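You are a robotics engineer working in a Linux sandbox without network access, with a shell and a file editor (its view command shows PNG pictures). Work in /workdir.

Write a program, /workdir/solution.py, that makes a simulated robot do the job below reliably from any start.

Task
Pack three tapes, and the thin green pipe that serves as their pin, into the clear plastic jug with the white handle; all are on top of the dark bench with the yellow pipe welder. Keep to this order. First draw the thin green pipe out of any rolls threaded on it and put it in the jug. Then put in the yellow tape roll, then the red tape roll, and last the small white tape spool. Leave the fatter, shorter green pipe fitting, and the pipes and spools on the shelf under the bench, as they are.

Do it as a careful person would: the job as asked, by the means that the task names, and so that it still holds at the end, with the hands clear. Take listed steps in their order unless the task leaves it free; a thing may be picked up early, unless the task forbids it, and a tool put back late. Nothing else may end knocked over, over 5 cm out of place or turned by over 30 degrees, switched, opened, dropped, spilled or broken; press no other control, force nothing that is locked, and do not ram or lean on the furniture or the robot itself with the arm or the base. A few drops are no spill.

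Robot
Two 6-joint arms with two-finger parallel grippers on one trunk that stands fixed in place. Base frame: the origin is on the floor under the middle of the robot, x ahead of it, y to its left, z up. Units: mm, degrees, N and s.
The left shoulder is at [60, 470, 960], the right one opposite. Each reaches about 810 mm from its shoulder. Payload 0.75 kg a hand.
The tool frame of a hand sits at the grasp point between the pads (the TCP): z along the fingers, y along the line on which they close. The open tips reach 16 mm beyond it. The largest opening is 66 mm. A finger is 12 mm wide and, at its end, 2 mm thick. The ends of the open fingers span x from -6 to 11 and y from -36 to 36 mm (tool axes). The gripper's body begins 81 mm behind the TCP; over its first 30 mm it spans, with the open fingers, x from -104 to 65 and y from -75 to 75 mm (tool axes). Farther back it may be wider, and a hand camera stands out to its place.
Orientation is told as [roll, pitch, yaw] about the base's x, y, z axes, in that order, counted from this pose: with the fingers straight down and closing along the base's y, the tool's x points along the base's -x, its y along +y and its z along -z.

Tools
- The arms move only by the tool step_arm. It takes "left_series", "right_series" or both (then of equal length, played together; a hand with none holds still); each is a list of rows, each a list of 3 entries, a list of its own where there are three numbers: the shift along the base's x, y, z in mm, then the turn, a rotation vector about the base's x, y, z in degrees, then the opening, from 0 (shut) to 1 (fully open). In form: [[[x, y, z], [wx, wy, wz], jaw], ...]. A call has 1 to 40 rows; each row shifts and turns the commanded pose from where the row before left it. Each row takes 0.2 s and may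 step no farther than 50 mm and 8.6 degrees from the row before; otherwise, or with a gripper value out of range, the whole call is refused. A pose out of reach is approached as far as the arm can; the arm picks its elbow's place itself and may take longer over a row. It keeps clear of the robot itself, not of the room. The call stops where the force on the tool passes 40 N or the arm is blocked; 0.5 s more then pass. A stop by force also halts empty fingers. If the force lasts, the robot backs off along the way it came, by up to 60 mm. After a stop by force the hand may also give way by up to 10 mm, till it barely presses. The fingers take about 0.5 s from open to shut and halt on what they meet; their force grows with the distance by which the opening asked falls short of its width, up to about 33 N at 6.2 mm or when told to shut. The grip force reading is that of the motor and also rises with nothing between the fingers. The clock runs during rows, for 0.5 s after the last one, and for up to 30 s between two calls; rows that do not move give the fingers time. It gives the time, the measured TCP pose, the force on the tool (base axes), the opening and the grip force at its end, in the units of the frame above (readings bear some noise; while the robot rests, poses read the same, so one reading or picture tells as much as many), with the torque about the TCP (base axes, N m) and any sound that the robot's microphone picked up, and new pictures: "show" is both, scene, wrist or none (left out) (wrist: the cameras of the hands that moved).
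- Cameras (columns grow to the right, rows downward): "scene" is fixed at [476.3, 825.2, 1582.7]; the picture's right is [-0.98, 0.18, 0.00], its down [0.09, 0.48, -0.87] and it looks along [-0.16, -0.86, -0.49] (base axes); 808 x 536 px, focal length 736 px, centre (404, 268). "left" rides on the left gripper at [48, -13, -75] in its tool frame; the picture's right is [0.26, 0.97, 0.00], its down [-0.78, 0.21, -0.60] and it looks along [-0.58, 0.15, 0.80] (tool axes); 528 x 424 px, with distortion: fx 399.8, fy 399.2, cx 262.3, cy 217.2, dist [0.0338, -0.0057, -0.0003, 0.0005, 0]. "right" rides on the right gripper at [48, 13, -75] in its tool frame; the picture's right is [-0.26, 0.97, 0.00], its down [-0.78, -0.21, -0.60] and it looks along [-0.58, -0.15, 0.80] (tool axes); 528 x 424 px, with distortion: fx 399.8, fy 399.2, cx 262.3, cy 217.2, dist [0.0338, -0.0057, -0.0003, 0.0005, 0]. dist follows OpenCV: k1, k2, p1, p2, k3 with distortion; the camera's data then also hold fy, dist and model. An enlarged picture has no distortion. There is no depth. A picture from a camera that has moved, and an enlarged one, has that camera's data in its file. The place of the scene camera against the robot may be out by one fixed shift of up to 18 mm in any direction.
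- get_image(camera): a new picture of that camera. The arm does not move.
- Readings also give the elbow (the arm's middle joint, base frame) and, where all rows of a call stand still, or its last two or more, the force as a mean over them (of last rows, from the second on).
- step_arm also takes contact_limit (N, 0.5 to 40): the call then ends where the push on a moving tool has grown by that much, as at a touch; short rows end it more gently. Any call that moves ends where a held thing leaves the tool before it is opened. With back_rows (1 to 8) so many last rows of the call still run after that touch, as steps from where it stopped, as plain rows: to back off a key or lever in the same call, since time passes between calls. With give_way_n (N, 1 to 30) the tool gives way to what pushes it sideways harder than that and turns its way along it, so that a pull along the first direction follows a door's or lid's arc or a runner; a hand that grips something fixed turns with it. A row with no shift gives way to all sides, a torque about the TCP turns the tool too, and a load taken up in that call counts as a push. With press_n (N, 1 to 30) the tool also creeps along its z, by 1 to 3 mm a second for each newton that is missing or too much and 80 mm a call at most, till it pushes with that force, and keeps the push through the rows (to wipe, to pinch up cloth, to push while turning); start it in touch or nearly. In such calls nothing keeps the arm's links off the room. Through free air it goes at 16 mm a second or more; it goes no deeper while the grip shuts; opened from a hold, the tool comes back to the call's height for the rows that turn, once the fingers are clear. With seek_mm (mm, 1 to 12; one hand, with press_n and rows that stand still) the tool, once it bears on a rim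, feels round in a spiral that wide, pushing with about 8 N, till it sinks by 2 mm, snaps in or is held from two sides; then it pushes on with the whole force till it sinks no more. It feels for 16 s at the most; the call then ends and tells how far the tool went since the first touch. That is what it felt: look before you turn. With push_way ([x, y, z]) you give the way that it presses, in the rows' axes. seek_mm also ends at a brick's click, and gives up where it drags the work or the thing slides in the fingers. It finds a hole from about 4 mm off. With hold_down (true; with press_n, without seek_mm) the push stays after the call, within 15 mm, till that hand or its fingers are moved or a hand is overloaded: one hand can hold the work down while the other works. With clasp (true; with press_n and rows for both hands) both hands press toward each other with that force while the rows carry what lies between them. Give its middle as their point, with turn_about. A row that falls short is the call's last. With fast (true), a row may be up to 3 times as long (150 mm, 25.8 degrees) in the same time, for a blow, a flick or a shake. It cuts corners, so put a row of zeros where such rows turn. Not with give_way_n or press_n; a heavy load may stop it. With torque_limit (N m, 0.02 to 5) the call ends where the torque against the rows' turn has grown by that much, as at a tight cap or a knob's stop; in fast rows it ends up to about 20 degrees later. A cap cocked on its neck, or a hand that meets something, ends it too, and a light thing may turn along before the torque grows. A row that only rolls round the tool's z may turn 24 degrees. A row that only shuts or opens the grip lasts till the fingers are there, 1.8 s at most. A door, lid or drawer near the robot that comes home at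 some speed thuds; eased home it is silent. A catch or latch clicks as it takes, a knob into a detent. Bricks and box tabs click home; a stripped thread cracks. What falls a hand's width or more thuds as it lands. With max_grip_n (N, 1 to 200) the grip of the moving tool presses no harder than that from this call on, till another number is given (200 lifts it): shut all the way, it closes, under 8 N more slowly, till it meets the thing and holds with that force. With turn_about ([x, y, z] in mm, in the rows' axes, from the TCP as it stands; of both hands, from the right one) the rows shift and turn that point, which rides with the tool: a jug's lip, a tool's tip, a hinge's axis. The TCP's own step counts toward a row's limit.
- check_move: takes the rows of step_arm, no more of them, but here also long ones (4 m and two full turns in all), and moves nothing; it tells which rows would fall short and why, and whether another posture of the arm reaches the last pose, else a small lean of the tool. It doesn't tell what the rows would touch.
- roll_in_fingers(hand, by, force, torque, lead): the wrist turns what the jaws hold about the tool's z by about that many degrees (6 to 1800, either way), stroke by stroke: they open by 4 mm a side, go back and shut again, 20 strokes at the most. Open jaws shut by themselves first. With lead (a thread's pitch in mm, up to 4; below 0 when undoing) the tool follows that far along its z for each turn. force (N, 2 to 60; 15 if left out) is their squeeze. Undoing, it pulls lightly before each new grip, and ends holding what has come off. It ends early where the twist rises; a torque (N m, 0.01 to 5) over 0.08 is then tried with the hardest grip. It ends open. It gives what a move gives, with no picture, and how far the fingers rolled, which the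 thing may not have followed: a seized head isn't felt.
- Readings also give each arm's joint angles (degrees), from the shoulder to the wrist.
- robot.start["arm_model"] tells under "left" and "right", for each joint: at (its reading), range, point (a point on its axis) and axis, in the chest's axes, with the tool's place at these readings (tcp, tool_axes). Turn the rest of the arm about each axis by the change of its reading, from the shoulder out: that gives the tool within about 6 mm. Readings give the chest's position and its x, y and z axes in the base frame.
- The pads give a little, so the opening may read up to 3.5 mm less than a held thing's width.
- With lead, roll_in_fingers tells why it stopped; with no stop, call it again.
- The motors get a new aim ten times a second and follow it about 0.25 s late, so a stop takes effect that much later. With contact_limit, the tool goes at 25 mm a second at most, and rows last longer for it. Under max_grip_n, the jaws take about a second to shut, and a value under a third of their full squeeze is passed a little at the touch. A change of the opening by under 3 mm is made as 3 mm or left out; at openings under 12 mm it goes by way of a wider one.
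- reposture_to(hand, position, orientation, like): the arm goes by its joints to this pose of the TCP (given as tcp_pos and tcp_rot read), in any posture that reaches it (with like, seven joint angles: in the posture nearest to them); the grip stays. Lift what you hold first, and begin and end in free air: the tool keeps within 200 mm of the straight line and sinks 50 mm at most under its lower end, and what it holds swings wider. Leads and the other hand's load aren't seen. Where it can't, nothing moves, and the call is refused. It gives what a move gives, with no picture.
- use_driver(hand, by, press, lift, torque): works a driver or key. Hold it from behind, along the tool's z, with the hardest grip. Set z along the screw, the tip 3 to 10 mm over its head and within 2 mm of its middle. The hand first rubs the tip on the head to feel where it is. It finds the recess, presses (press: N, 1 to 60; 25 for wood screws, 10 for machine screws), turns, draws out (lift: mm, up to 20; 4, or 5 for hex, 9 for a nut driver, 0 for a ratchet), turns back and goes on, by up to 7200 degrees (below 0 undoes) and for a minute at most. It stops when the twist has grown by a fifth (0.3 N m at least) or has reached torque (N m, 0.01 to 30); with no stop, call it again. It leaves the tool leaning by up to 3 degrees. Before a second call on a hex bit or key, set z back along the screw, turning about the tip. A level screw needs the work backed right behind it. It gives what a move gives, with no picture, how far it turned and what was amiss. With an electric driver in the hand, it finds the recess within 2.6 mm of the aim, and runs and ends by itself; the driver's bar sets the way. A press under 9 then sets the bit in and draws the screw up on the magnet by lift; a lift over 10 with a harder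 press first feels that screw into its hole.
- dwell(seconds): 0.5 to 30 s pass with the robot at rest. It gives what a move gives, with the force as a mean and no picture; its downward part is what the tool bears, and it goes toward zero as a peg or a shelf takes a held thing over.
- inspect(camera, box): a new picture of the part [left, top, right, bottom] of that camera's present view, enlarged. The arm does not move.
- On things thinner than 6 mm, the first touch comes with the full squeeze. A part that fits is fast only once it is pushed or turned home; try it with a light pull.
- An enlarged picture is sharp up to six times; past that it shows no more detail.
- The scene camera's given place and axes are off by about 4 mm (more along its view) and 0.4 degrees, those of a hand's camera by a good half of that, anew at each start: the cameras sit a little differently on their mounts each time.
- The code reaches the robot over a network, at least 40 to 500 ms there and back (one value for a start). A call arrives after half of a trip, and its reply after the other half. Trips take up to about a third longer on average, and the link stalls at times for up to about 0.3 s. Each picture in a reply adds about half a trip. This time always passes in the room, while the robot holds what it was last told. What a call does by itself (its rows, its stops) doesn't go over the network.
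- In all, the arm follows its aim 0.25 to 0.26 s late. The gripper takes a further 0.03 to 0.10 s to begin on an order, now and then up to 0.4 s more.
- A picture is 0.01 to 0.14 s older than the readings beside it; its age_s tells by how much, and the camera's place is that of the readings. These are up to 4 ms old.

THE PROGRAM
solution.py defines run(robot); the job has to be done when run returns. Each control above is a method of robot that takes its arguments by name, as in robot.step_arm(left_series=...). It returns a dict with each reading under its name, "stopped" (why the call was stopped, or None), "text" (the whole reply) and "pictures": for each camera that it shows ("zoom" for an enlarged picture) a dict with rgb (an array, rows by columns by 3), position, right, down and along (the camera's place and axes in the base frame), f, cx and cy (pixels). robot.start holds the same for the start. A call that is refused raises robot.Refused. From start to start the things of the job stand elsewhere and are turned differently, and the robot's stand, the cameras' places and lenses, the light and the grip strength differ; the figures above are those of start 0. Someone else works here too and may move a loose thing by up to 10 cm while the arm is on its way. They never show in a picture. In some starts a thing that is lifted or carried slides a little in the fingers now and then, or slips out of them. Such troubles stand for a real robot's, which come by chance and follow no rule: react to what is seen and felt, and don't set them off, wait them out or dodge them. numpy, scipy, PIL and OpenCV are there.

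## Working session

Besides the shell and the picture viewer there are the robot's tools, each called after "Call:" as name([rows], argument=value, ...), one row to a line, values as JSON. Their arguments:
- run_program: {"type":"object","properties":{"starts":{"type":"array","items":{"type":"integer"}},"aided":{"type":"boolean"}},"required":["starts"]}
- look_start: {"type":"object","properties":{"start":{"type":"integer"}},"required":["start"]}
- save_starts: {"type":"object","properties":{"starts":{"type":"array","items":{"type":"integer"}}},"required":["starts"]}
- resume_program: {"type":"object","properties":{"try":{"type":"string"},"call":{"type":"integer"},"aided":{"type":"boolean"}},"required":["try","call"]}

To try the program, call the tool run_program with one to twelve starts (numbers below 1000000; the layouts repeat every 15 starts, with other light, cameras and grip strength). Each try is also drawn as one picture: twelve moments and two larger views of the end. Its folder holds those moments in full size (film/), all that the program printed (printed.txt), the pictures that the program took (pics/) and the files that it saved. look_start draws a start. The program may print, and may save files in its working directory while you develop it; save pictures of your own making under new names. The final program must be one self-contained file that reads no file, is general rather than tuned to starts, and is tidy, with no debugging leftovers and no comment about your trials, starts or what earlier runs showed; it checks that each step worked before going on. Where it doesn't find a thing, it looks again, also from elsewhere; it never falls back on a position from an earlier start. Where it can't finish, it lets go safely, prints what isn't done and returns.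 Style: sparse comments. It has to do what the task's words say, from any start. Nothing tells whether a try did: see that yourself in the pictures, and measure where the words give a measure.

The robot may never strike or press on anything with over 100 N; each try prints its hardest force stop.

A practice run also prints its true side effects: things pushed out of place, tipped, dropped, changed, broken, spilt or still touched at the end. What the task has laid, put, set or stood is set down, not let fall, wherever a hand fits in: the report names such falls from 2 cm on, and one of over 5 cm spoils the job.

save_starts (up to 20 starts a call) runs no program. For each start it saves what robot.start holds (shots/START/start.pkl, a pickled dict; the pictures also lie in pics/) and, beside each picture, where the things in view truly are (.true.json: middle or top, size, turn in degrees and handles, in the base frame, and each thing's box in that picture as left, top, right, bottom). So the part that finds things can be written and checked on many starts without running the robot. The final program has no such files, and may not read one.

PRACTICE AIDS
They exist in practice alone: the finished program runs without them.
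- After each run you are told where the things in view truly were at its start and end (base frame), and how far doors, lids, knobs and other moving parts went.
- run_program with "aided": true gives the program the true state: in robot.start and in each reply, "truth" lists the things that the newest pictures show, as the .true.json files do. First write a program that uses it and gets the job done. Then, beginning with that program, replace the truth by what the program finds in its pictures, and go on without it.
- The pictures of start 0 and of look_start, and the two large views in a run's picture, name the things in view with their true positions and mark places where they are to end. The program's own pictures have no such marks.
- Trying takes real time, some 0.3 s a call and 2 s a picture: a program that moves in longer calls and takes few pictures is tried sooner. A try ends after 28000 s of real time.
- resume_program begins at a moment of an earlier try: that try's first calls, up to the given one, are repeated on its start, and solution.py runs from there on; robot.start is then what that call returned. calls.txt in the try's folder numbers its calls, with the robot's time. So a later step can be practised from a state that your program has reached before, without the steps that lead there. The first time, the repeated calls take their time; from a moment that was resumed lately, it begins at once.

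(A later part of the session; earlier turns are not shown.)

```bash
cd /workdir && cat src/e_arm.py src/f_plan.py
```

```text
def crowding(gap):
    return np.where(gap > 4, over(gap, 28, -10) + over(gap, 14, -3), np.inf)


class Arm:
    """Geometry and motion of one arm. Poses are true ones, as far as the pictures have told them."""

    UPPER, FORE, HAND, REACH = 305.9, 300.0, 199.7, 588.0
    # The lead in degrees that a command needs before each joint moves, and its stiffness in N mm a degree.
    STICTION, STIFFNESS = np.array([0.15, 1.0, 0.6, 0, 0, 0]), 5000.0

    def __init__(self, world, side):
        sign = 1 if side == "left" else -1
        self.world, self.side, self.shoulder = world, side, np.array([60.0, 470 * sign, 960])
        self.boxes = np.sort(HAND * [1, -sign, 1], axis=1)
        self.eye, self.gaze = np.array([48, -13 * sign, -75]), unit([-0.58, 0.15 * sign, 0.8])
        self.body = np.vstack([box_points(box, step) for box, step in zip(self.boxes, (15, 15, 24, 28, 36))])
        self.jaw, self.load, self.pressing = self.read("gripper_width"), {}, None
        self.slack, self.error, self.offsets, self.drift = np.zeros((4, 6))

    def read(self, key):
        return np.array(self.world.reply[f"{self.side}_{key}"], float)

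    def reading(self):
        turn = Rotation.from_euler("xyz", self.read("tcp_rot"), degrees=True)
        return self.read("tcp_pos"), turn.as_matrix() @ FINGERS_DOWN

    def pose(self):
        return shifted(*self.reading(), self.error)

    def aloft(self):
        return self.pose()[0][2] > self.world.bench + 170

    def angles(self, p, R):
        """The joint angles that will be read when the hand truly is at poses."""
        return self.solve(*shifted(p, R, -self.drift)) - self.offsets

    def pose_at(self, q):
        return shifted(*self.chain(q + self.offsets)[2:], self.drift)

    def solve(self, p, R):
        """Waist, shoulder, elbow, forearm roll, wrist bend and hand roll for poses."""
        wrist = p - self.HAND * R[..., 2] - self.shoulder
        cosine = (dot(wrist, wrist) - self.UPPER ** 2 - self.FORE ** 2) / (2 * self.UPPER * self.FORE)
        elbow = np.arccos(np.clip(cosine, -1, 1))
        lean = angle_between(wrist, UP) - np.degrees(np.arctan2(np.sin(elbow), self.UPPER / self.FORE + np.cos(elbow)))
        waist, elbow = heading_of(wrist), np.degrees(elbow)
        M = np.swapaxes(euler(waist, lean + elbow, 0), -1, -2) @ R
        hand = heading_of(M[..., 2]), angle_between(M[..., 2], UP), heading_of(M[..., 2, :] * [-1, 1, 1])
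        return np.stack([waist, lean, elbow, *hand], -1)

    def chain(self, q):
        """The elbow, the wrist, and the pose that would be read at joint angles."""
        waist, lean, bend, *hand = np.moveaxis(q, -1, 0)
        elbow = self.shoulder + self.UPPER * euler(waist, lean, 0)[..., 2]
        fore = euler(waist, lean + bend, 0)
        wrist, R = elbow + self.FORE * fore[..., 2], fore @ euler(*hand)
        return elbow, wrist, wrist + self.HAND * R[..., 2], R

    def jacobian(self):
        """The shift and turn of the tool for a degree of each joint."""
        p, R = self.chain(self.solve(*self.reading()) + np.eye(7, 6, -1) / 10)[2:]
        return 10 * np.hstack([p[1:] - p[0], turn_of(R[1:] @ R[0].T)]).T

    def points(self, opening):
        """The load and the fingertips, then the rest of the hand, in tool axes."""
        fingers = [np.vstack([finger_points(opening, sign, heights, 3) for sign in (-1, 1)])
                   for heights in ([16, 6, -6, -20], [-33, -45, -55, -68])]
        load = [placed(SHAPES[name].points, *pose) for name, pose in self.load.items()]
        return np.vstack(load + fingers[:1]), np.vstack([fingers[1], self.body])

    def distance(self, points, p, R, opening):
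        """From points to this hand at a pose."""
        q = (points - p) @ R
        gaps = [length(q - np.clip(q, *box)) for box in self.boxes]
        q[..., 1] = abs(q[..., 1]) - opening / 2
        return np.min(gaps + [length(q - np.clip(q, *box)) for box in FINGER_BOXES], 0)

    def whole_distance(self, points, pose=None):
        pose = pose or self.pose()
        elbow, wrist = self.chain(self.angles(*pose))[:2]
        along = np.clip((points - wrist) @ (elbow - wrist) / self.FORE ** 2, 0, 1)
        forearm = length(points - wrist - along[..., None] * (elbow - wrist)) - 40
        return np.minimum(self.distance(points, *pose, self.jaw), forearm)

    def strain(self, p, R):
        """Grows toward the ends of the joints and toward a straight elbow or wrist."""
        q = self.angles(p, R)
        lean, elbow, roll, bend, twist = q[:, 1], q[:, 2], abs(q[:, 3]), q[:, 4], abs(q[:, 5])
        cost = over(elbow, 52, -20) + over(elbow, 35, -4) + over(lean, 66, 8)
        cost += over(bend, 28, -10) + over(bend, 105, 10) + (roll ** 2 + twist ** 2) / 100 ** 2
        able = (elbow > 25) & (elbow < 140) & (lean < 75) & (bend > 13) & (bend < 121) & (roll < 155) & (twist < 155)
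        return np.where(able, cost, np.inf)

    def clearance(self, p, R, opening, brush=(), ignore=()):
        """The least gap at each pose. Fingertips and load may brush what is named in brush."""
        tips, rest = self.points(opening)
        elbow, wrist = self.chain(self.angles(p, R))[:2]
        forearm = wrist[:, None] + np.linspace(0, 1, 9)[:, None] * (elbow - wrist)[:, None]
        points = np.concatenate([placed(np.vstack([tips, rest]), p, R), forearm], 1)
        thickness = np.r_[np.zeros(len(tips) + len(rest)), np.full(9, 32)]
        gap = np.full(len(p), 60.0)
        for name, distance in self.world.obstacles(self):
            if name not in ignore:
                first = len(tips) if name in brush else 0
                gap = np.minimum(gap, (distance(points[:, first:]) - thickness[first:]).min(1))
        return gap

    def rate(self, p, R, opening, brush=(), ignore=()):
        """The cost of each pose; infinite where it is out of reach or too close to something."""
        cost = self.strain(p, R)
        able = np.flatnonzero(np.isfinite(cost))
        for k in range(0, len(able), 200):
            part = able[k:k + 200]
            cost[part] += crowding(self.clearance(p[part], R[part], opening, brush, ignore))
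        return cost

    def within_reach(self, p, R):
        """Leans the hand outward where the wrist would be too far from the shoulder."""
        span, way = length(p - self.shoulder), unit(p - self.shoulder)
        cosine = (span ** 2 + self.HAND ** 2 - self.REACH ** 2) / (2 * span * self.HAND)
        excess = np.maximum(angle_between(R[..., 2], way) - np.degrees(np.arccos(np.clip(cosine, -1, 1))), 0)
        return rotation(excess[..., None] * unit(np.cross(R[..., 2], way))) @ R

    def line(self, start, end, stride):
        """Joint angles along a straight line of the TCP."""
        (p0, R0), (p1, R1) = start, end
        turn = turn_of(R1 @ R0.T)
        s = np.linspace(0, 1, int(max(length(p1 - p0) / stride, length(turn) / 5)) + 2)[1:, None]
        p = p0 + s * (p1 - p0)
        return self.angles(p, self.within_reach(p, rotation(s * turn) @ R0))

    def sweep(self, a, b, brush, ignore, arch=0):
        """An even move of the joints, or one arched by the shoulder, with its gaps and a cost that grows with length,
        closeness and carrying off the bench."""
        steps = np.hypot(length(np.diff(self.chain(np.linspace(a, b, 9))[2], axis=0)).sum() / 22, abs(b - a).max() / 9)
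        q = np.linspace(a, b, int(steps) + 2)[1:]
        q[:, 1] -= arch * np.sin(np.linspace(0, np.pi, len(q) + 1)[1:])
        p, R = self.pose_at(q)
        gap = np.minimum(self.clearance(p, R, self.jaw, brush, ignore), self.world.bench + 420 - p[:, 2])
        overhang = over(p[:, 0], self.world.front() - 20, -25) if self.load else 0
        return q, gap, steps * (1 + (over(gap, 50, -7) + overhang).mean())

    def route(self, p, R, brush=(), ignore=()):
        """The best of the ways that leave the start, cross and come in to the goal."""
        ends, sides = (self.pose(), (p, R)), []
        gaps = [self.clearance(at[None], axes[None], self.jaw, brush, ignore)[0] for at, axes in ends]
        least_gap = min(10, *gaps) - 3
        for order, (at, axes) in zip((1, -1), ends):
            up, back = grid([0, 40, 90, 150, 210], [0, 60, 130])
            stops = at + up[:, None] * UP + back[:, None] * unit((axes[:, 0] - axes[:, 2]) * [1, 1, 0])
            leaning = self.within_reach(stops, np.tile(axes, (len(stops), 1, 1)))
            able = (self.strain(stops, leaning) < 9) & (stops[:, 2] < self.world.bench + 360)
            able[0] = True
            q = self.angles(stops[able], leaning[able])
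            sides.append([(stop, self.sweep(*[q[0], stop][::order], brush, ignore)) for stop in q])
        pairs = sorted(itertools.product(*sides), key=lambda pair: pair[0][1][2] + pair[1][1][2])
        best, least = None, np.inf
        for arch, ((a, first), (b, last)) in itertools.product((0, 9), pairs):
            if first[2] + last[2] + abs(b - a).max() / 9 + 4 * arch < least:
                legs = [first, self.sweep(a, b, brush, ignore, arch), last]
                cost = sum(leg[2] for leg in legs) + 4 * arch
                if cost < least and min(leg[1].min() for leg in legs) > least_gap:
                    best, least = [leg for leg in legs if leg[2] > 0.1], cost
        if best is None:
            raise Setback(f"the {self.side} hand has no free way")
        return [np.concatenate([leg[k] for leg in best]) for k in (0, 1)] if best else ([], [])

    def rows(self, q):
        """Rows from the present joint angles through others, with a lead where a joint turns round."""
        q = np.vstack([self.angles(*self.pose()), q])
        slack, anchor = [self.slack], q[0]
        for now in q[1:]:
            moved = abs(now - anchor) > 0.15
            slack.append(np.where(moved, np.sign(now - anchor) * self.STICTION, slack[-1]))
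            anchor = np.where(moved, now, anchor)
        self.slack = slack[-1]
        p, R = self.chain(q + slack)[2:]
        steps = zip(np.diff(p, axis=0), turn_of(R[1:] @ R[:-1].transpose(0, 2, 1)))
        return [row for step in steps for row in self.split(*step)]

    def split(self, shift=(0, 0, 0), turn=(0, 0, 0), count=1):
        count = max(count, int(max(length(shift) / 45, length(turn) / 8)) + 1)
        jaw = float(np.clip(self.jaw / OPEN, 0, 1))
        return [[[float(v) / count for v in shift], [float(v) / count for v in turn], jaw]] * count

    def bear(self, force, anchor):
        """Adds a force on what the hand touches, and takes back its sideways force and its drift from an anchor."""
        (now, axes), (levers, hinges) = self.pose(), np.split(self.jacobian().T, 2, 1)
        torque = np.degrees(levers @ force)
        slack = np.where(abs(torque) > 100 * length(force), np.sign(torque) * self.STICTION, self.slack)
        torque += np.degrees(levers @ (0.25 * self.read("wrist_force") * [1, 1, 0])) * bool(self.pressing)
        lead = torque / self.STIFFNESS + slack - self.slack
        step = np.array([lead @ levers + 0.6 * (anchor[0] - now) * [1, 1, 0],
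                         lead @ hinges + 0.4 * turn_of(anchor[1] @ axes.T)])
        steps, before, start = self.pressing or (0, self.slack, self.reading()[0])
        self.pressing, self.slack = (steps + step, before, start), slack
        self.send(self.split(*step, 2))

    def relax(self):
        """Takes back the force that bear has built up, as far as the hand has not followed it."""
        if self.pressing:
            (shift, turn), self.slack, start = self.pressing
            self.pressing = None
            self.send(self.split(self.reading()[0] - start - shift, -turn, 3))

    def send(self, rows):
        for k in range(0, len(rows), 40):
            stopped = self.world.call("step_arm", **{self.side + "_series": rows[k:k + 40]})["stopped"]
            for arm in self.world.arms.values() if stopped else ():
                arm.slack, arm.pressing = np.zeros(6), None
            if self.load and (self.read("gripper_width") < 6 or "left the tool" in str(stopped)):
                self.world.drop(self)
                raise Setback(f"the {self.side} hand lost what it held")
            if stopped:
                raise Stop(stopped)

    def glide(self, p, R, stride=10):
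        self.send(self.rows(self.line(self.pose(), (p, R), stride)))

    def settle(self, p, R, tolerance=2.5, tries=4):
        """The joints are soft and stick, so what is left over is commanded again."""
        for _ in range(tries):
            now, axes = self.pose()
            if length(p - now) < tolerance and length(turn_of(R @ axes.T)) < 3:
                break
            self.glide(p, R)

    def travel(self, p, R, brush=(), jaw=None):
        """Goes in long calls through free air, and in short ones that correct each other close to things.
        Below the jug's rim it looks between them whether all still stands where it did."""
        self.jaw = jaw or self.jaw
        way, gap = self.route(p, R, brush)
        done, last = 0, self.angles(*self.pose())
        height = self.chain(np.vstack([last, *way]))[2][:, 2] - self.world.bench
        wary = (height[1:] < SHAPES["jug"].height + 25) & (np.diff(height) < 5) & (not self.load)
        while done < len(way):
            count = 1
            while (done + count < len(way) and count < (max(gap[done:done + count + 1].min(), 0) / 17) ** 2.5
                   and not (wary[done + count] and (count > 4 or not wary[done]))):
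                count += 1
            if wary[done] and len(way) - done > 2:
                self.world.check(self)
            part = way[done:done + count]
            self.send(self.rows(part + np.linspace(1, 0, count + 1)[1:, None] * (self.angles(*self.pose()) - last)))
            done, last = done + count, part[-1]
        self.settle(p, R, 6, 2)

    def shift(self, way, tolerance=8):
        p, R = self.pose()
        self.settle(p + way, self.within_reach(p + way, R), tolerance, 2)

    def withdraw(self):
        """Leaves whatever the hand is among, by the freest way up or back, and the jug straight up."""
        (p, R), world = self.pose(), self.world
        tips = placed(self.points(self.jaw)[0], p, R)
        if "jug" in world.pose and world.distance_to("jug")(tips).min() < -8:
            return self.shift((world.bench + SHAPES["jug"].height + 25 - tips[:, 2].min()) * UP, 15)
        ways = unit(np.array([[0.2], [0.7], [2], [20]]) * UP - R[:, 2])
        at = (p + np.arange(15, 76, 15)[:, None, None] * ways).reshape(-1, 3)
        gaps = self.clearance(at, np.tile(R, (len(at), 1, 1)), self.jaw).reshape(-1, len(ways))
        self.shift(60 * ways[np.minimum(gaps, 15).sum(0).argmax()], 15)

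    def grip(self, opening):
        self.jaw = opening
        self.send(self.split(count=2))
class Poses:
    """Hand poses to choose from, with the opening they need and a cost for their own kind."""

    def __init__(self, p, R, opening, cost):
        self.p, self.R, self.opening, self.cost = p, R, opening, cost

    def rated(self, arm, brush, ignore=()):
        return self.cost + arm.rate(self.p, self.R, self.opening, brush, ignore)

    def rated_at(self, shifts, arm):
        """The costs if the thing stood elsewhere and the other arm were out of the way."""
        p, R = (shifts[:, None] + self.p).reshape(-1, 3), np.tile(self.R, (len(shifts), 1, 1))
        return self.cost + arm.rate(p, R, self.opening, ("bench",), ORDER + ("arm",)).reshape(len(shifts), -1)


def upward(R):
    """Axes for a ring whose z points up rather than down and whose x runs downhill."""
    z = R[:, 2] * (1 if R[2, 2] >= 0 else -1)
    x = unit(np.cross(np.cross(UP, z), z)) if z[2] < 0.9999 else np.array([1.0, 0, 0])
    return np.stack([x, np.cross(z, x), z], -1)


def grasps(world, name):
    """The pipe is taken near an end, a roll by its wall, the spool across, and a tape on edge by its faces."""
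    shape, (centre, axes) = SHAPES[name], world.pose[name]
    axes = upward(axes)
    middle, headings = (shape.radius + shape.hole) / 2, np.arange(0, 360, 15)
    least_tilt = 0 if axes[2, 2] > 0.97 else -40
    if name == "pipe":
        lying = axes[2, 2] < 0.8
        heading, tilt, end, spin = grid(headings, [25, 35, 45, 60, 75, 90] if lying else [15, 25, 35, 45, 55, 65],
                                        [-1, 1] if lying else [1], [0, 180] if lying else [0])
        R = hand_axes(heading, np.where(end > 0, tilt, 180 - tilt), spin)
        at, opening, cost = end[:, None] * (shape.height / 2 - 13) * UP, 38, ((tilt - 42) / 24) ** 2
    elif axes[2, 2] < 0.6:
        heading, spin = grid(headings, [-90, 90])
        R = hand_axes(heading, 90, spin)
        at, opening, cost = -(middle - 4) * level(heading), shape.height + 26, 0 * heading
    elif shape.radius > 29:
        heading, tilt, side = grid(headings, np.arange(least_tilt, 41, 10), [-1, 1])
        R = hand_axes(heading, tilt)
        at = side[:, None] * middle * R[:, :, 1] + (shape.height / 2 - 6.5) * UP
        opening, cost = 38, over(abs(tilt), 15, 14)
    else:
        heading, tilt = grid(headings, np.arange(least_tilt, 51, 10))
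        R = hand_axes(heading, tilt)
        at, opening, cost = np.zeros((len(R), 3)) + UP, 66, over(abs(tilt), 15, 20)
    p, R = centre + (at - R @ [3.3, 0, 9]) @ axes.T, axes @ R
    tips = np.vstack([finger_points(opening, sign, [16]) for sign in (-1, 1)])
    low = np.maximum(world.bench + 2 - placed(tips, p, R)[..., 2].min(1), 0)
    for roll in set(ORDER[1:]) - world.lost if name == "pipe" else ():
        cost = cost + over(world.distance_to(roll)(p + R @ [3.3, 0, 9]), 22, -3)
    cost = cost + over(low, 1, 2) + over(angle_between(R[:, :, 2], -UP), 50, 12)
    return Poses(p + low[:, None] * UP, R, opening, np.where(low < 7, cost, np.inf))


def forks(world):
    """The open fingertips lie on the top roll, one on either side of the pipe."""
    name = world.top_roll()
    heading, tilt = grid(np.arange(0, 360, 7.5), [58, 66, 74])
    R = hand_axes(heading, tilt)
    top = world.pose[name][0] + SHAPES[name].height / 2 * UP
    return Poses(top - R @ [9, 0, 14.5], R, 46, over(tilt, 66, -14))


def teamwork(puller, holder, shifts, fork=None):
    """The cost of each fork pose together with each grasp of the pipe, for each shift of the stack."""
    world, pull = puller.world, grasps(puller.world, "pipe")
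    if fork:
        holding = np.zeros((1, 1))
    else:
        fork = forks(world)
        ready = Poses(fork.p + 40 * unit(0.3 * UP - fork.R[:, :, 2]), fork.R, fork.opening, 0)
        holding = fork.rated_at(shifts, holder) + ready.rated_at(shifts, holder) / 2
    pulling = pull.rated_at(shifts, puller) + pull.rated_at(shifts + 50 * UP, puller) / 2
    pulling += over(length(world.pose["pipe"][0] + shifts - puller.shoulder), 600, 80)[:, None]
    able = np.flatnonzero(np.isfinite(pulling).any(0))
    tips, rest = puller.points(pull.opening)
    points = placed(np.vstack([tips, rest]), pull.p[able], pull.R[able])
    grace = np.repeat([14, -4], [len(tips), len(rest)])
    together = np.full((len(fork.p), len(pull.p)), np.inf)
    for k in np.flatnonzero(np.isfinite(holding).any(0) & (len(able) > 0)):
        gaps = [holder.distance(points + lift * UP, fork.p[k], fork.R[k], fork.opening) + grace for lift in (0, 45, 90)]
        together[k, able] = crowding(np.min(gaps, (0, 2)))
    return holding[:, :, None] + pulling[:, None] + together


def landings(world, name, hold, axes, places, costs):
    """Hand poses that stand a held thing on the bench at one of some places, with its axes as given but for a turn."""
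    place, angle = grid(np.arange(len(places)), np.arange(-180, 180, 7.5))
    R = rotation(angle[:, None] * UP) @ axes @ hold[1].T
    centre = places[place] * [1, 1, 0] + (world.bench + SHAPES[name].rest_height(axes)) * UP
    return Poses(centre - R @ hold[0], R, 20, costs[place] + (angle / 120) ** 2)


def erect(hold, axes):
    """Axes that stand the pipe on the end away from the hand."""
    top = axes[:, 2] * -np.sign(hold[0] @ hold[1][:, 2])
    return rotation(unit(np.cross(top, UP)) * angle_between(top, UP)) @ axes


def release(arm, name, hold, opening):
    """The pose that lets a held thing farthest down into the jug, and its cost. The pipe goes in aslant, so that
    it does not stay standing and catch a roll."""
    jug, shape = SHAPES["jug"], SHAPES[name]
    foot = arm.world.pose["jug"][0] - jug.height / 2 * UP
    heading, tilt, spin = grid(heading_of(foot - arm.shoulder) + np.arange(-40, 41, 20), np.arange(0, 81, 5),
                               np.arange(-75, 76, 25) if name == "pipe" else [0])
    R = hand_axes(heading, tilt, spin)
    R = R[np.isfinite(arm.strain(np.tile(foot + 120 * UP - 25 * unit(foot - arm.shoulder), (len(R), 1)), R))]
    offsets = np.stack(grid(*[np.arange(-24, 25, 6.0)] * 2, [0]), -1)
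    offsets = offsets[length(offsets) < 25]
    fingers = [finger_points(opening, sign, np.arange(16, -74, -8.0), 3) for sign in (-1, 1)]
    hand = np.vstack(fingers + [arm.body[arm.body[:, 2] > -135]])
    best = np.inf, None, None
    for axes in R:
        thing, parts = placed(shape.points, *hold) @ axes.T, hand @ axes.T
        p = offsets - axes @ hold[0] * [1, 1, 0]
        needs = [jug.lowest(length((p[:, None] + q)[..., :2]), margin) - q[:, 2]
                 for q, margin in ((thing, 7), (parts, 9))]
        p[:, 2] = np.hstack(needs).max(1)
        inside = length((p[:, None] + thing)[..., :2]).max(1) < jug.radius - jug.wall - 9
        cost = (p[:, 2] + thing[:, 2].min() - jug.floor) / 25 + arm.strain(foot + p, np.tile(axes, (len(p), 1, 1)))
        if name == "pipe":
            axis = upward(axes @ hold[1])[:, 2]
            base, way = (offsets - shape.height / 2 * axis)[:, :2], unit(axis[:2])
            run = np.sqrt(np.maximum((base @ way) ** 2 + jug.foot ** 2 - dot(base, base), 0)) - base @ way
            cost += over(run, 82, -8) + over(angle_between(axis, UP), 30, -5)
        cost = np.where(inside, cost + over(length(offsets), 0, 40), np.inf)
        if cost.min() < best[0]:
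            best = cost.min(), foot + p[cost.argmin()], axes
    return best


def lookouts(arm, target, turn):
    """Poses from which the hand's camera sees a point between its open fingers."""
    swing, slope, away = grid(np.arange(-75, 76, 15), [15, 25, 35, 45, 55], [310, 370, 430, 500])
    heading = heading_of(target - arm.shoulder) + swing
    R = hand_axes(heading, slope - 31)
    ray = np.sin(np.radians(slope))[:, None] * level(heading) - np.cos(np.radians(slope))[:, None] * UP
    p = target - away[:, None] * ray - R @ (arm.eye * [1, 0, 1])
    cost = ((swing - turn) / 25) ** 2 + ((slope - 42) / 15) ** 2 + ((away - 370) / 60) ** 2
    return Poses(p, R, 66, cost + over(p[:, 2], arm.world.bench + 280, 20) + over(p[:, 2], arm.world.bench + 200, -25))


def hidden(arm, poses, points, claims):
    """The share of some white points that each lookout misses: out of frame, behind its fingers or the other hand,
    or against the pale floor."""
    world, other, eye = arm.world, arm.world.other(arm), poses.p + poses.R @ arm.eye
    rays = unit((points - eye[:, None]) @ poses.R)
    gaps = arm.distance(arm.eye + np.arange(50, 131, 10)[:, None, None, None] * rays, np.zeros(3), np.eye(3), 66).min(0)
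    missed = np.maximum(ramp(gaps, 9, 2), ramp(angle_between(rays, arm.gaze), 24, 30))
    ground = eye[:, :1] + (points[:, 0] - eye[:, :1]) * (eye[:, 2:] - world.bench) / (eye[:, 2:] - points[:, 2])
    missed = np.maximum(missed, 0.6 * ramp(world.front() - ground, 50, 100))
    lines = points + np.linspace(0.1, 0.7, 10)[:, None, None, None] * (eye[:, None] - points)
    for pose in claims:
        missed = np.maximum(missed, 0.4 * (other.whole_distance(lines, pose).min(0) < 8))
    return missed.mean(1)


def path_into_jug(arm, name, hold, opening):
    """The pose over the jug's rim and the one at which a held thing is let go."""
    _, p, R = release(arm, name, hold, opening)
    if p is None:
        raise Setback(f"the {arm.side} hand cannot reach into the jug")
    tips = np.vstack([placed(SHAPES[name].points, *hold), arm.points(opening)[0]])
    lowest = tips[(tips @ R[2]).argmin()]
    lift = max(arm.world.bench + SHAPES["jug"].height + 25 - (p + R @ lowest)[2], 0) * UP
    axes = arm.within_reach(p + lift, R)
    return (p + lift + (R - axes) @ lowest, axes), (p, R)
```

```bash
cd /workdir && cat src/g_job.py; cat z_dev.py
```

```text
class Job:
    def __init__(self, robot):
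        self.world = World(robot)
        self.arms = list(self.world.arms.values())
        self.setbacks, self.chance, self.taken = 0, np.random.default_rng(0), None

    def at(self, name):
        return self.world.pose[name][0]

    def choose(self, arm, costs):
        """The index of the cheapest pose; after setbacks the choice is varied."""
        if not np.isfinite(costs.min()):
            raise Setback(f"the {arm.side} hand finds no pose that is free and within reach")
        return (costs + 0.4 * min(self.setbacks, 4) * self.chance.random(len(costs))).argmin()

    def best(self, arm, poses, brush=(), ignore=()):
        k = self.choose(arm, poses.rated(arm, brush, ignore))
        return poses.p[k], poses.R[k]

    def way_in(self, arm, poses, ignore):
        """A pose at a thing, and the step back from it to where the hand's camera sees the thing ahead."""
        costs = poses.rated(arm, TOUCHABLE, ignore)
        k, rise, away = grid(np.argsort(costs)[:12], [0, 0.3, 0.8, 2, 9], [52, 40])
        p, R = poses.p[k], poses.R[k]
        backs = away[:, None] * unit(rise[:, None] * UP - R[:, :, 2])
        costs = costs[k] + abs(np.log(rise + 0.7)) / 2 + (52 - away) / 20 + over(-dot(backs, R[:, :, 0]), 13, 5)
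        k = self.choose(arm, costs + arm.rate(p + backs, R, poses.opening, TOUCHABLE, ignore))
        return p[k], R[k], backs[k]

    def watch(self, arm, target, turn=0, claims=()):
        """Brings a hand's camera to bear on a point, clear of the poses that the other hand is to take."""
        other, poses = self.world.other(arm), lookouts(arm, target, turn)
        points = placed(np.vstack(arm.points(66)), poses.p, poses.R)
        for pose in claims:
            poses.cost += crowding(other.whole_distance(points, pose).min(1) - 25)
        if "jug" not in self.world.lost and length(self.at("jug") - target) < 200:
            poses.cost += 4 * hidden(arm, poses, placed(SHAPES["jug"].handle[1:7], *self.world.pose["jug"]), claims)
        p, R = self.best(arm, poses)
        if length(p - arm.pose()[0]) > 25 or arm.jaw < 66:
            arm.travel(p, R, jaw=66)

    def make_room(self, arm, claims, target):
        raised = [(p + 90 * UP, arm.within_reach(p + 90 * UP, R)) for p, R in claims if p[2] < self.world.bench + 130]
        self.watch(self.world.other(arm), target, 0, claims + raised)

    def clear_way(self, arm, p, R, brush):
        """The other hand, if it is idle, gets out of the way that this one would best take."""
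        other, way = self.world.other(arm), arm.route(p, R, brush, ("arm",))[0]
        if len(way) and other.aloft() and not other.load:
            p, R = arm.pose_at(way)
            if other.whole_distance(placed(np.vstack(arm.points(arm.jaw)), p, R)).min() < 40:
                self.watch(other, self.at("jug"), 0, list(zip(p[::-2], R[::-2])))

    def haunts(self, name):
        """Where to look for a thing, and how far to swing the view round."""
        known = self.world.pose.get(name)
        if known:
            yield known[0], 0
        for place in (self.world.hint(name), self.world.home.get(name)):
            if place is not None and not (known and length(place - known[0]) < 30):
                yield place, 0
        for turn in (40, -40) if known else ():
            yield known[0], turn
        for (x, turn), y in itertools.product(((0, 0), (-50, 35), (60, -35)), (0, 130, -130, -260, 260, -400)):
            yield self.world.middle() + [x, y, 0], turn

    def glance(self, arm, name, target, turn):
        with contextlib.suppress(Setback):
            self.watch(arm, target, turn)
        wanted = [name] + [other for other in ("fitting", "pipe") if other in self.world.lost]
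        return name in self.world.look(arm, **dict.fromkeys(wanted, (target, 230)))

    def spot(self, name, haunts):
        """Whether a thing is found for sure at one of some places."""
        free = [arm for arm in self.arms if not arm.load]
        for target, turn in haunts:
            arms = sorted(free, key=lambda arm: length(target - arm.shoulder))
            for arm in arms[:2 if name in self.world.pose else 1]:
                if self.glance(arm, name, target, turn):
                    for swing in (turn + 30, turn - 30):
                        if name in self.world.lost:
                            self.glance(arm, name, self.at(name), swing)
                    if name not in self.world.lost:
                        return True
        return False

    def find(self, name):
        if not self.spot(name, self.haunts(name)):
            raise Unfinished(f"the {name} one is nowhere to be seen")

    def approach(self, arm, names, choices, ignore=()):
        """Brings the hand to one of the poses at a thing, in a straight line and by the hand's own camera."""
        world, name = self.world, names[0]
        for _ in range(4):
            poses, planned = choices(), self.at(name)
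            p, R, back = self.way_in(arm, poses, ignore)
            arm.travel(p + back, R, jaw=poses.opening)
            back, offset, seen = unit(back), p - planned, set()
            if world.other(arm).aloft():
                world.check(arm)
            seen.update(world.look(arm))
            if name not in world.lost and length(self.at(name) - planned) < 14:
                planned = self.at(name)
                arm.settle(planned + offset + 24 * back, R, 2.5, 3)
                seen.update(world.look(arm))
                if seen & set(names) and name not in world.lost and length(self.at(name) - planned) < 8:
                    arm.glide(self.at(name) + offset + 11 * back, R, 6)
                    arm.settle(self.at(name) + offset, R, 2, 2)
                    return
                arm.shift(40 * back)
            if name in world.lost or not seen & set(names):
                world.lose(name)
                break
        raise Setback(f"the {name} one is not where it was seen")

    def pick(self, arm, name, choices, ignore=()):
        self.approach(arm, [name], choices, ignore)
        arm.grip(0)
        self.world.touch([name], 4, 3)
        if arm.read("gripper_width") < 8:
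            raise Setback(f"the fingers missed the {name} one")
        arm.load, self.taken = {name: held(*arm.pose(), self.world.pose[name])}, self.world.pose[name][1]

    def let_go(self, arm, opening):
        for name, hold in arm.load.items():
            self.world.place(name, carried(*arm.pose(), hold), 6, 5)
        arm.load = {}
        arm.grip(opening)

    def team(self):
        """The arm that is to pull the pipe, and the cost of the work where the stack stands."""
        costs = [teamwork(arm, self.world.other(arm), np.zeros((1, 3))).min() for arm in self.arms]
        return self.arms[np.argmin(costs)], min(costs)

    def better_places(self, cost):
        """Places where both hands can work on the stack at less than some cost, with their costs."""
        world, here = self.world, self.at("pipe")
        shifts = world.spots(here[2]) - here
        gaps = world.distance_to("jug")(here + np.linspace(0, 1, 12)[:, None, None] * shifts)
        costs = 2 + length(shifts) / 200 + 3 * (gaps.min(0) < min(45, gaps[0, 0] - 1)) + over(gaps[-1], 80, -20)
        costs += np.min([teamwork(arm, world.other(arm), shifts).min((1, 2)) for arm in self.arms], 0)
        best = np.argsort(costs)[:min(8, (costs < cost).sum())]
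        return here + shifts[best], costs[best]

    def set_down(self, arm, places, costs):
        """Stands what a hand holds on the best of some places."""
        world, name = self.world, next(iter(arm.load))

        def landing(costs):
            world.look(arm)
            hold = arm.load[name]
            axes = erect(hold, arm.pose()[1] @ hold[1]) if len(arm.load) > 1 else self.taken
            return self.best(arm, landings(world, name, hold, axes, places, costs), ("bench",))

        p, R = landing(costs)
        with contextlib.suppress(Setback):
            self.clear_way(arm, p + 22 * UP, R, ("bench",))
        arm.travel(p + 22 * UP, R, ("bench",))
        with contextlib.suppress(Setback):
            p, R = landing(costs + length((places - carried(p, R, arm.load[name])[0])[:, :2]) / 3)
        arm.travel(p + 8 * UP, R, ("bench",))
        arm.settle(p - 2 * UP, R, 2.5, 2)
        self.let_go(arm, min(arm.read("gripper_width") + 22, 66))
        arm.shift(45 * UP)
        world.look(arm)

    def move_stack(self, places, costs):
        """Carries the pipe with its rolls to another place on the bench and stands it up there."""
        world, rolls, unseen = self.world, self.world.threaded(), ORDER + ("arm",)

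        def ends(p, R):
            hold = held(p, R, world.pose["pipe"])
            return landings(world, "pipe", hold, erect(hold, world.pose["pipe"][1]), places, costs)

        def choices(arm):
            poses, least = grasps(world, "pipe"), np.inf
            here, there = poses.rated(arm, TOUCHABLE, ("arm",)), np.full(len(poses.p), np.inf)
            for k in np.argsort(here)[:np.isfinite(here).sum()]:
                if here[k] + costs.min() < least + 1:
                    there[k] = ends(poses.p[k], poses.R[k]).rated(arm, ("bench",), unseen).min()
                    least = min(least, here[k] + there[k])
            poses.cost = poses.cost + there
            return poses

        arm = min(self.arms, key=lambda arm: choices(arm).rated(arm, TOUCHABLE, ("arm",)).min())
        grasp = self.best(arm, choices(arm), TOUCHABLE, ("arm",))
        end = self.best(arm, ends(*grasp), ("bench",), unseen)
        self.make_room(arm, [grasp, end], self.at("jug"))
        self.pick(arm, "pipe", lambda: choices(arm))
        arm.load.update({name: held(*arm.pose(), world.pose[name]) for name in rolls})
        arm.shift(18 * UP, 4)
        self.set_down(arm, places, costs)

    def draw_pipe(self, puller, holder):
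        """One hand holds the rolls down while the other pulls."""
        world, top, here = self.world, self.world.top_roll(), np.zeros((1, 3))

        def fork_choices():
            poses = forks(world)
            poses.cost = teamwork(puller, holder, here)[0].min(1)
            return poses

        def pull_choices():
            poses, (p, R) = grasps(world, "pipe"), holder.pose()
            poses.cost = teamwork(puller, holder, here, Poses(p[None], R[None], holder.jaw, 0))[0, 0]
            return poses

        fork = self.best(holder, fork_choices(), TOUCHABLE, ("arm",))
        self.make_room(holder, [fork], 0.3 * self.at("pipe") + 0.7 * self.at("jug"))
        self.approach(holder, [top, "pipe"], fork_choices)
        holder.grip(37)
        rest = holder.pose()
        holder.bear(-8 * UP, rest)
        self.pick(puller, "pipe", pull_choices, ("arm",))
        start, rolls = puller.pose(), world.threaded()
        riders = {name: held(*start, world.pose[name]) for name in rolls}
        try:
            self.pull(puller, holder, rest)
        except Setback:
            with contextlib.suppress(Setback):
                holder.relax()
                puller.relax()
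                if puller.load:
                    puller.settle(*start, 4, 2)
            self.let_go(puller, 38)
            world.touch(rolls, 6, 5)
            raise
        puller.shift(unit((start[0] - rest[0] - 60 * start[1][:, 2]) * [1, 1, 0]) * 60 + 15 * UP, 15)
        holder.relax()
        holder.shift(25 * UP)
        holder.shift(-30 * rest[1][:, 2])
        world.touch(rolls, 4, 3)
        if top not in world.look(holder) and not any(self.glance(holder, top, self.at(top), turn) for turn in (0, -35)):
            puller.load.update(riders)
            raise Setback("the rolls came along with the pipe")

    def pull(self, puller, holder, rest):
        """The pull grows in steps until the pipe comes free; the holder presses harder only if the rolls rise.
        Friction in the joints can pass for force, so after a stop the forces are built up anew."""
        (start, axes), way = puller.pose(), upward(self.world.pose["pipe"][1])[:, 2]
        level_of_rolls = holder.pose()[0][2]

        def risen():
            return (puller.pose()[0] - start) @ way

        def heaved():
            return holder.pose()[0][2] - level_of_rolls

        for press in (7, 14, 12, 10):
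            with contextlib.suppress(Stop):
                holder.bear(-press * UP, rest)
                for more in (8, 4, 4, 4, 4, 4, 4, 4, 4):
                    if risen() > 21:
                        break
                    if not -1.6 - 1.5 * self.setbacks < heaved() < 12:
                        raise Setback("the rolls did not stay as they lay")
                    if heaved() > 0.7 and holder.read("wrist_force")[2] < 26:
                        holder.bear(-5 * UP, rest)
                    puller.bear(more * way, (start + risen() * way, axes))
                for lift in (30, 52, 80):
                    if heaved() < -1.6:
                        holder.relax()
                    if risen() < lift - 8:
                        puller.glide(start + lift * way, axes, 8)
                    if risen() < lift - 22 or heaved() > 12:
                        raise Setback("the pipe did not come free")
                puller.pressing = None
                return
        raise Setback("the pull was stopped again and again")

    def put_in_jug(self, arm, name):
        world, opening = self.world, min(float(arm.read("gripper_width")) + 10, 66)
        watcher = world.other(arm)
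        for _ in range(4):
            world.look(arm)
            planned, hold = self.at("jug"), arm.load[name]
            above, inside = path_into_jug(arm, name, hold, opening)
            self.make_room(arm, [above, inside], planned)
            arm.travel(*above)
            seen = world.look(watcher, jug=(planned, 135)) + world.look(arm)
            if "jug" not in seen or "jug" in world.lost:
                self.find("jug")
            slid = length(placed(SHAPES[name].points, *hold) - placed(SHAPES[name].points, *arm.load[name])).max()
            if length(self.at("jug") - planned) < 12 and slid < 12:
                break
        else:
            raise Setback("the jug does not stay where it was seen")
        (top, axes), (p, R), moved = above, inside, self.at("jug") - planned
        arm.settle(top + moved, axes, 3, 2)
        count = int(length(p - top) / 38) + 1
        for s in np.arange(1, count + 1) / count:
            arm.glide(top + moved + s * (p - top), rotation(s * turn_of(R @ axes.T)) @ axes, 13)
        arm.settle(p + moved, R, 4, 1)
        self.let_go(arm, opening)
        world.lost.add(name)
        arm.send(arm.split(count=2))
        arm.shift(35 * UP, 15)
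        arm.shift(max(top[2] - arm.pose()[0][2], 25) * UP, 15)
        arm.grip(0)
        if arm.read("gripper_width") > 7:
            arm.load = {name: hold}
            raise Setback(f"the {name} one has stayed on a finger")
        arm.grip(66)
        world.pose[name] = carried(p + moved, R, hold)

    def confirm(self, arm, name):
        """A thing that was let go in the jug counts as packed unless it is seen outside, and again on a closer look."""
        world, watcher, jug = self.world, self.world.other(arm), self.at("jug")
        for eye, radius in ((watcher, 50), (arm, 50), (arm, 200), (watcher, 200)):
            if eye is arm:
                with contextlib.suppress(Setback):
                    self.watch(arm, jug)
            if name in world.look(eye, **{name: (jug, radius)}):
                return world.in_jug(name) or not self.spot(name, [(self.at(name), 0)]) or world.in_jug(name)
        return True

    def packer(self, name):
        hold = np.array([0, 23.5, 12]), np.eye(3)
        return min(self.arms, key=lambda arm: grasps(self.world, name).rated_at(np.zeros((1, 3)), arm).min()
                   + 2 * release(arm, "yellow", hold, 24)[0])

    def fetch(self, name):
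        """Ends with the thing in a hand, and returns that arm."""
        world = self.world
        if name == "pipe" and world.threaded():
            if abs(world.pose[world.top_roll()][1][2, 2]) < 0.95:
                self.move_stack(*self.free_spots(self.at("pipe"), ORDER))
            arm, cost = self.team()
            if cost > 6 + 2 * self.setbacks:
                places, costs = self.better_places(cost)
                if len(places):
                    self.move_stack(places, costs)
                    arm = self.team()[0]
            self.draw_pipe(arm, world.other(arm))
            return arm
        arm = self.packer(name)
        grasp = self.best(arm, grasps(world, name), TOUCHABLE, ("arm",))
        claims = [grasp]
        with contextlib.suppress(Setback):
            claims += path_into_jug(arm, name, held(*grasp, world.pose[name]), 24)
        self.make_room(arm, claims, self.at("jug"))
        self.pick(arm, name, lambda: grasps(world, name))
        arm.shift(30 * UP)
        return arm

    def free_spots(self, near, carried_along):
        """Places on the bench away from other things, which cost the more the farther they lie from a point."""
        world = self.world
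        spots = world.spots(world.bench + 10)
        costs = length((spots - near)[:, :2]) / 100
        for name in set(world.loose()) & set(world.pose) - set(carried_along):
            costs += over(world.distance_to(name)(spots), 70, -10)
        best = np.argsort(costs)[:36]
        return spots[best], costs[best]

    def recover(self, keep):
        """Eases off, puts down what cannot be taken on to the jug, and takes the hands away from the things."""
        for arm in sorted(self.arms, key=lambda arm: -arm.pose()[0][2]):
            with contextlib.suppress(Setback):
                arm.relax()
                if not arm.aloft():
                    arm.grip(arm.jaw if arm.load else max(arm.jaw, 38))
                    arm.withdraw()
            with contextlib.suppress(Setback):
                loads = list(arm.load.items())
                if len(loads) > 1 or loads and (not keep or release(arm, *loads[0], 24)[1] is None):
                    self.set_down(arm, *self.free_spots(arm.pose()[0], arm.load))

    def finish(self):
        """Lets down what is still held and takes both hands clear."""
        for arm in self.arms:
            with contextlib.suppress(Setback):
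                if arm.load:
                    arm.shift((self.world.bench - placed(arm.points(arm.jaw)[0], *arm.pose())[:, 2].min()) * UP, 3)
            with contextlib.suppress(Setback):
                if arm.load:
                    self.let_go(arm, 66)
                    arm.withdraw()
                self.watch(arm, self.at("jug") if "jug" in self.world.pose else self.world.middle())

    def pack(self, name):
        world = self.world
        for self.setbacks in range(10):
            try:
                arm = next((arm for arm in self.arms if arm.load), None)
                involved = "jug", "yellow" if name == "pipe" else name, name
                needed = [thing for thing in involved if thing in world.loose()]
                for thing in dict.fromkeys(needed if self.setbacks and not arm else ()):
                    self.find(thing)
                for thing in 2 * needed:
                    if thing in world.lost:
                        self.find(thing)
                if not arm and world.in_jug(name):
                    return
                arm = arm or self.fetch(name)
                if len(arm.load) > 1:
                    raise Setback("the rolls are still on the pipe")
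                self.put_in_jug(arm, name)
                if self.confirm(arm, name):
                    return
            except Setback:
                self.recover(True)
        raise Unfinished(f"the {name} one could not be got into the jug")

    def run(self):
        try:
            self.find("yellow")
            for name in ORDER:
                self.pack(name)
                self.world.packed.append(name)
        except Exception as reason:
            self.recover(False)
            print(f"Not packed: {', '.join(ORDER[len(self.world.packed):])} ({reason}).")
        self.finish()


def run(robot):
    Job(robot).run()


import pickle as _pk, time as _tm, traceback as _tb
_LOG = open("log.txt", "w")
_CALLS = []; _LOOKS = {}
np.set_printoptions(precision=1, suppress=True, linewidth=200)
def log(*a):
    print(*a, file=_LOG, flush=True)
def _short(rep):
    out = []
    for t in rep.get("truth", []):
        k = {"short water pipe": "P", "plastic jug": "J", "insulating tape": "T", "thread tape": "W"}.get(t["name"])
        if k: out.append("%s%d,%d,%d/%d" % (k, *t["centre"], t.get("tilt", 0)))
    return " ".join(out)
_call = World.call
def _logged_call(self, tool, **o):
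    rep = _call(self, tool, **o)
    keep = {k: v for k, v in rep.items() if k != "pictures"}
    keep["pictures"] = {c: {k: v for k, v in p.items() if k != "rgb"} for c, p in rep.get("pictures", {}).items()}
    _CALLS.append((tool, o, keep, dict(self.pose), {s: dict(a.load) for s, a in self.arms.items()}))
    n = len(_CALLS)
    if tool == "step_arm":
        for s in ("left", "right"):
            if s + "_series" in o:
                rows = o[s + "_series"]
                log("   ", n, s[0], rep["time_s"], len(rows), np.sum([r[0] for r in rows], 0), "->", np.array(rep[s + "_tcp_pos"]), np.array(rep[s + "_tcp_rot"]), "F", np.array(rep[s + "_wrist_force"]).round(), "w", rep[s + "_gripper_width"], rep["stopped"] or "", *[l[:200] for l in rep["text"].split("\n") if "out of reach" in l])
    else:
        log("   ", n, tool, o, _short(rep))
    return rep
World.call = _logged_call
def _fmt(x):
    if isinstance(x, Arm): return x.side
    if isinstance(x, np.ndarray) and x.shape == (3, 3): return "R(%d,%d)" % (heading_of(x[:, 2] - 0.05 * x[:, 0]), angle_between(x[:, 2], -UP))
    if isinstance(x, np.ndarray) and x.ndim == 2: return str(x[:1]) + ".."
    if isinstance(x, (tuple, list)): return "(" + " ".join(_fmt(y) for y in x) + ")"
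    if callable(x): return x.__name__
    return str(x)
def _wrap(cls, name, result=False):
    f = getattr(cls, name, None)
    if f is None: return
    def g(self, *a, **k):
        log(name, *([self.side] if cls is Arm else []), *[_fmt(x) for x in a], *[f"{x}={_fmt(y)}" for x, y in k.items()])
        try:
            r = f(self, *a, **k)
        except Setback as e:
            log("SETBACK in", name, e); raise
        if result: log(" =>", name, _fmt(r))
        return r
    setattr(cls, name, g)
for _n in ("watch", "pick", "move_stack", "draw_pipe", "put_in_jug", "let_go", "find", "pack", "recover", "set_down", "pull", "clear_way"): _wrap(Job, _n)
for _n in ("approach", "team", "better_places", "packer", "in_jug"): _wrap(Job, _n, True)
for _n in ("travel", "settle", "bear", "withdraw"): _wrap(Arm, _n)
pass
_wrap(World, "check"); _wrap(Job, "make_room"); _wrap(Job, "confirm", True); _wrap(World, "hint", True)
_look, _fit = World.look, View.fit
def _logged_look(self, arm, **w):
    state = _pk.loads(_pk.dumps((self.belief.state, self.belief.spread, self.pose, self.lost, self.resting, self.packed, self.back, w, {s: (a.load, a.jaw, a.error) for s, a in self.arms.items()})))
    _LOOKS[len(_CALLS) + 1] = state
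    seen = _look(self, arm, **w)
    tilt = lambda R: angle_between(R[:, 2] * np.sign(R[2, 2]), UP)
    log("     saw", *["%s%d,%d,%d/%d%s" % (n[0], *self.pose[n][0], tilt(self.pose[n][1]), "" if n in self.resting else "*") for n in seen], "lost", "".join(sorted(n[0] for n in self.lost)), "b%.0f" % self.bench, "err", arm.error, *["%s%s/%d" % (n[0], h[0], angle_between(h[1][:, 2] * np.sign(h[1][2, 2]), UP)) for n, h in arm.load.items()])
    return seen
World.look = _logged_look
_run = run
def run(robot):
    t0 = _tm.process_time()
    s = robot.start
    _CALLS.append(None); _CALLS.pop()
    try:
        _run(robot)
    except Exception:
        log(_tb.format_exc()); print(_tb.format_exc()[-300:])
    finally:
        keep = {k: v for k, v in s.items() if k != "pictures"}
        keep["pictures"] = {c: {k: v for k, v in p.items() if k != "rgb"} for c, p in s.get("pictures", {}).items()}
        _pk.dump([("start", {}, keep, {}, {})] + _CALLS, open("calls.pkl", "wb"))
        _pk.dump(_LOOKS, open("looks.pkl", "wb"))
        log("cpu", round(_tm.process_time() - t0), "calls", len(_CALLS))
```

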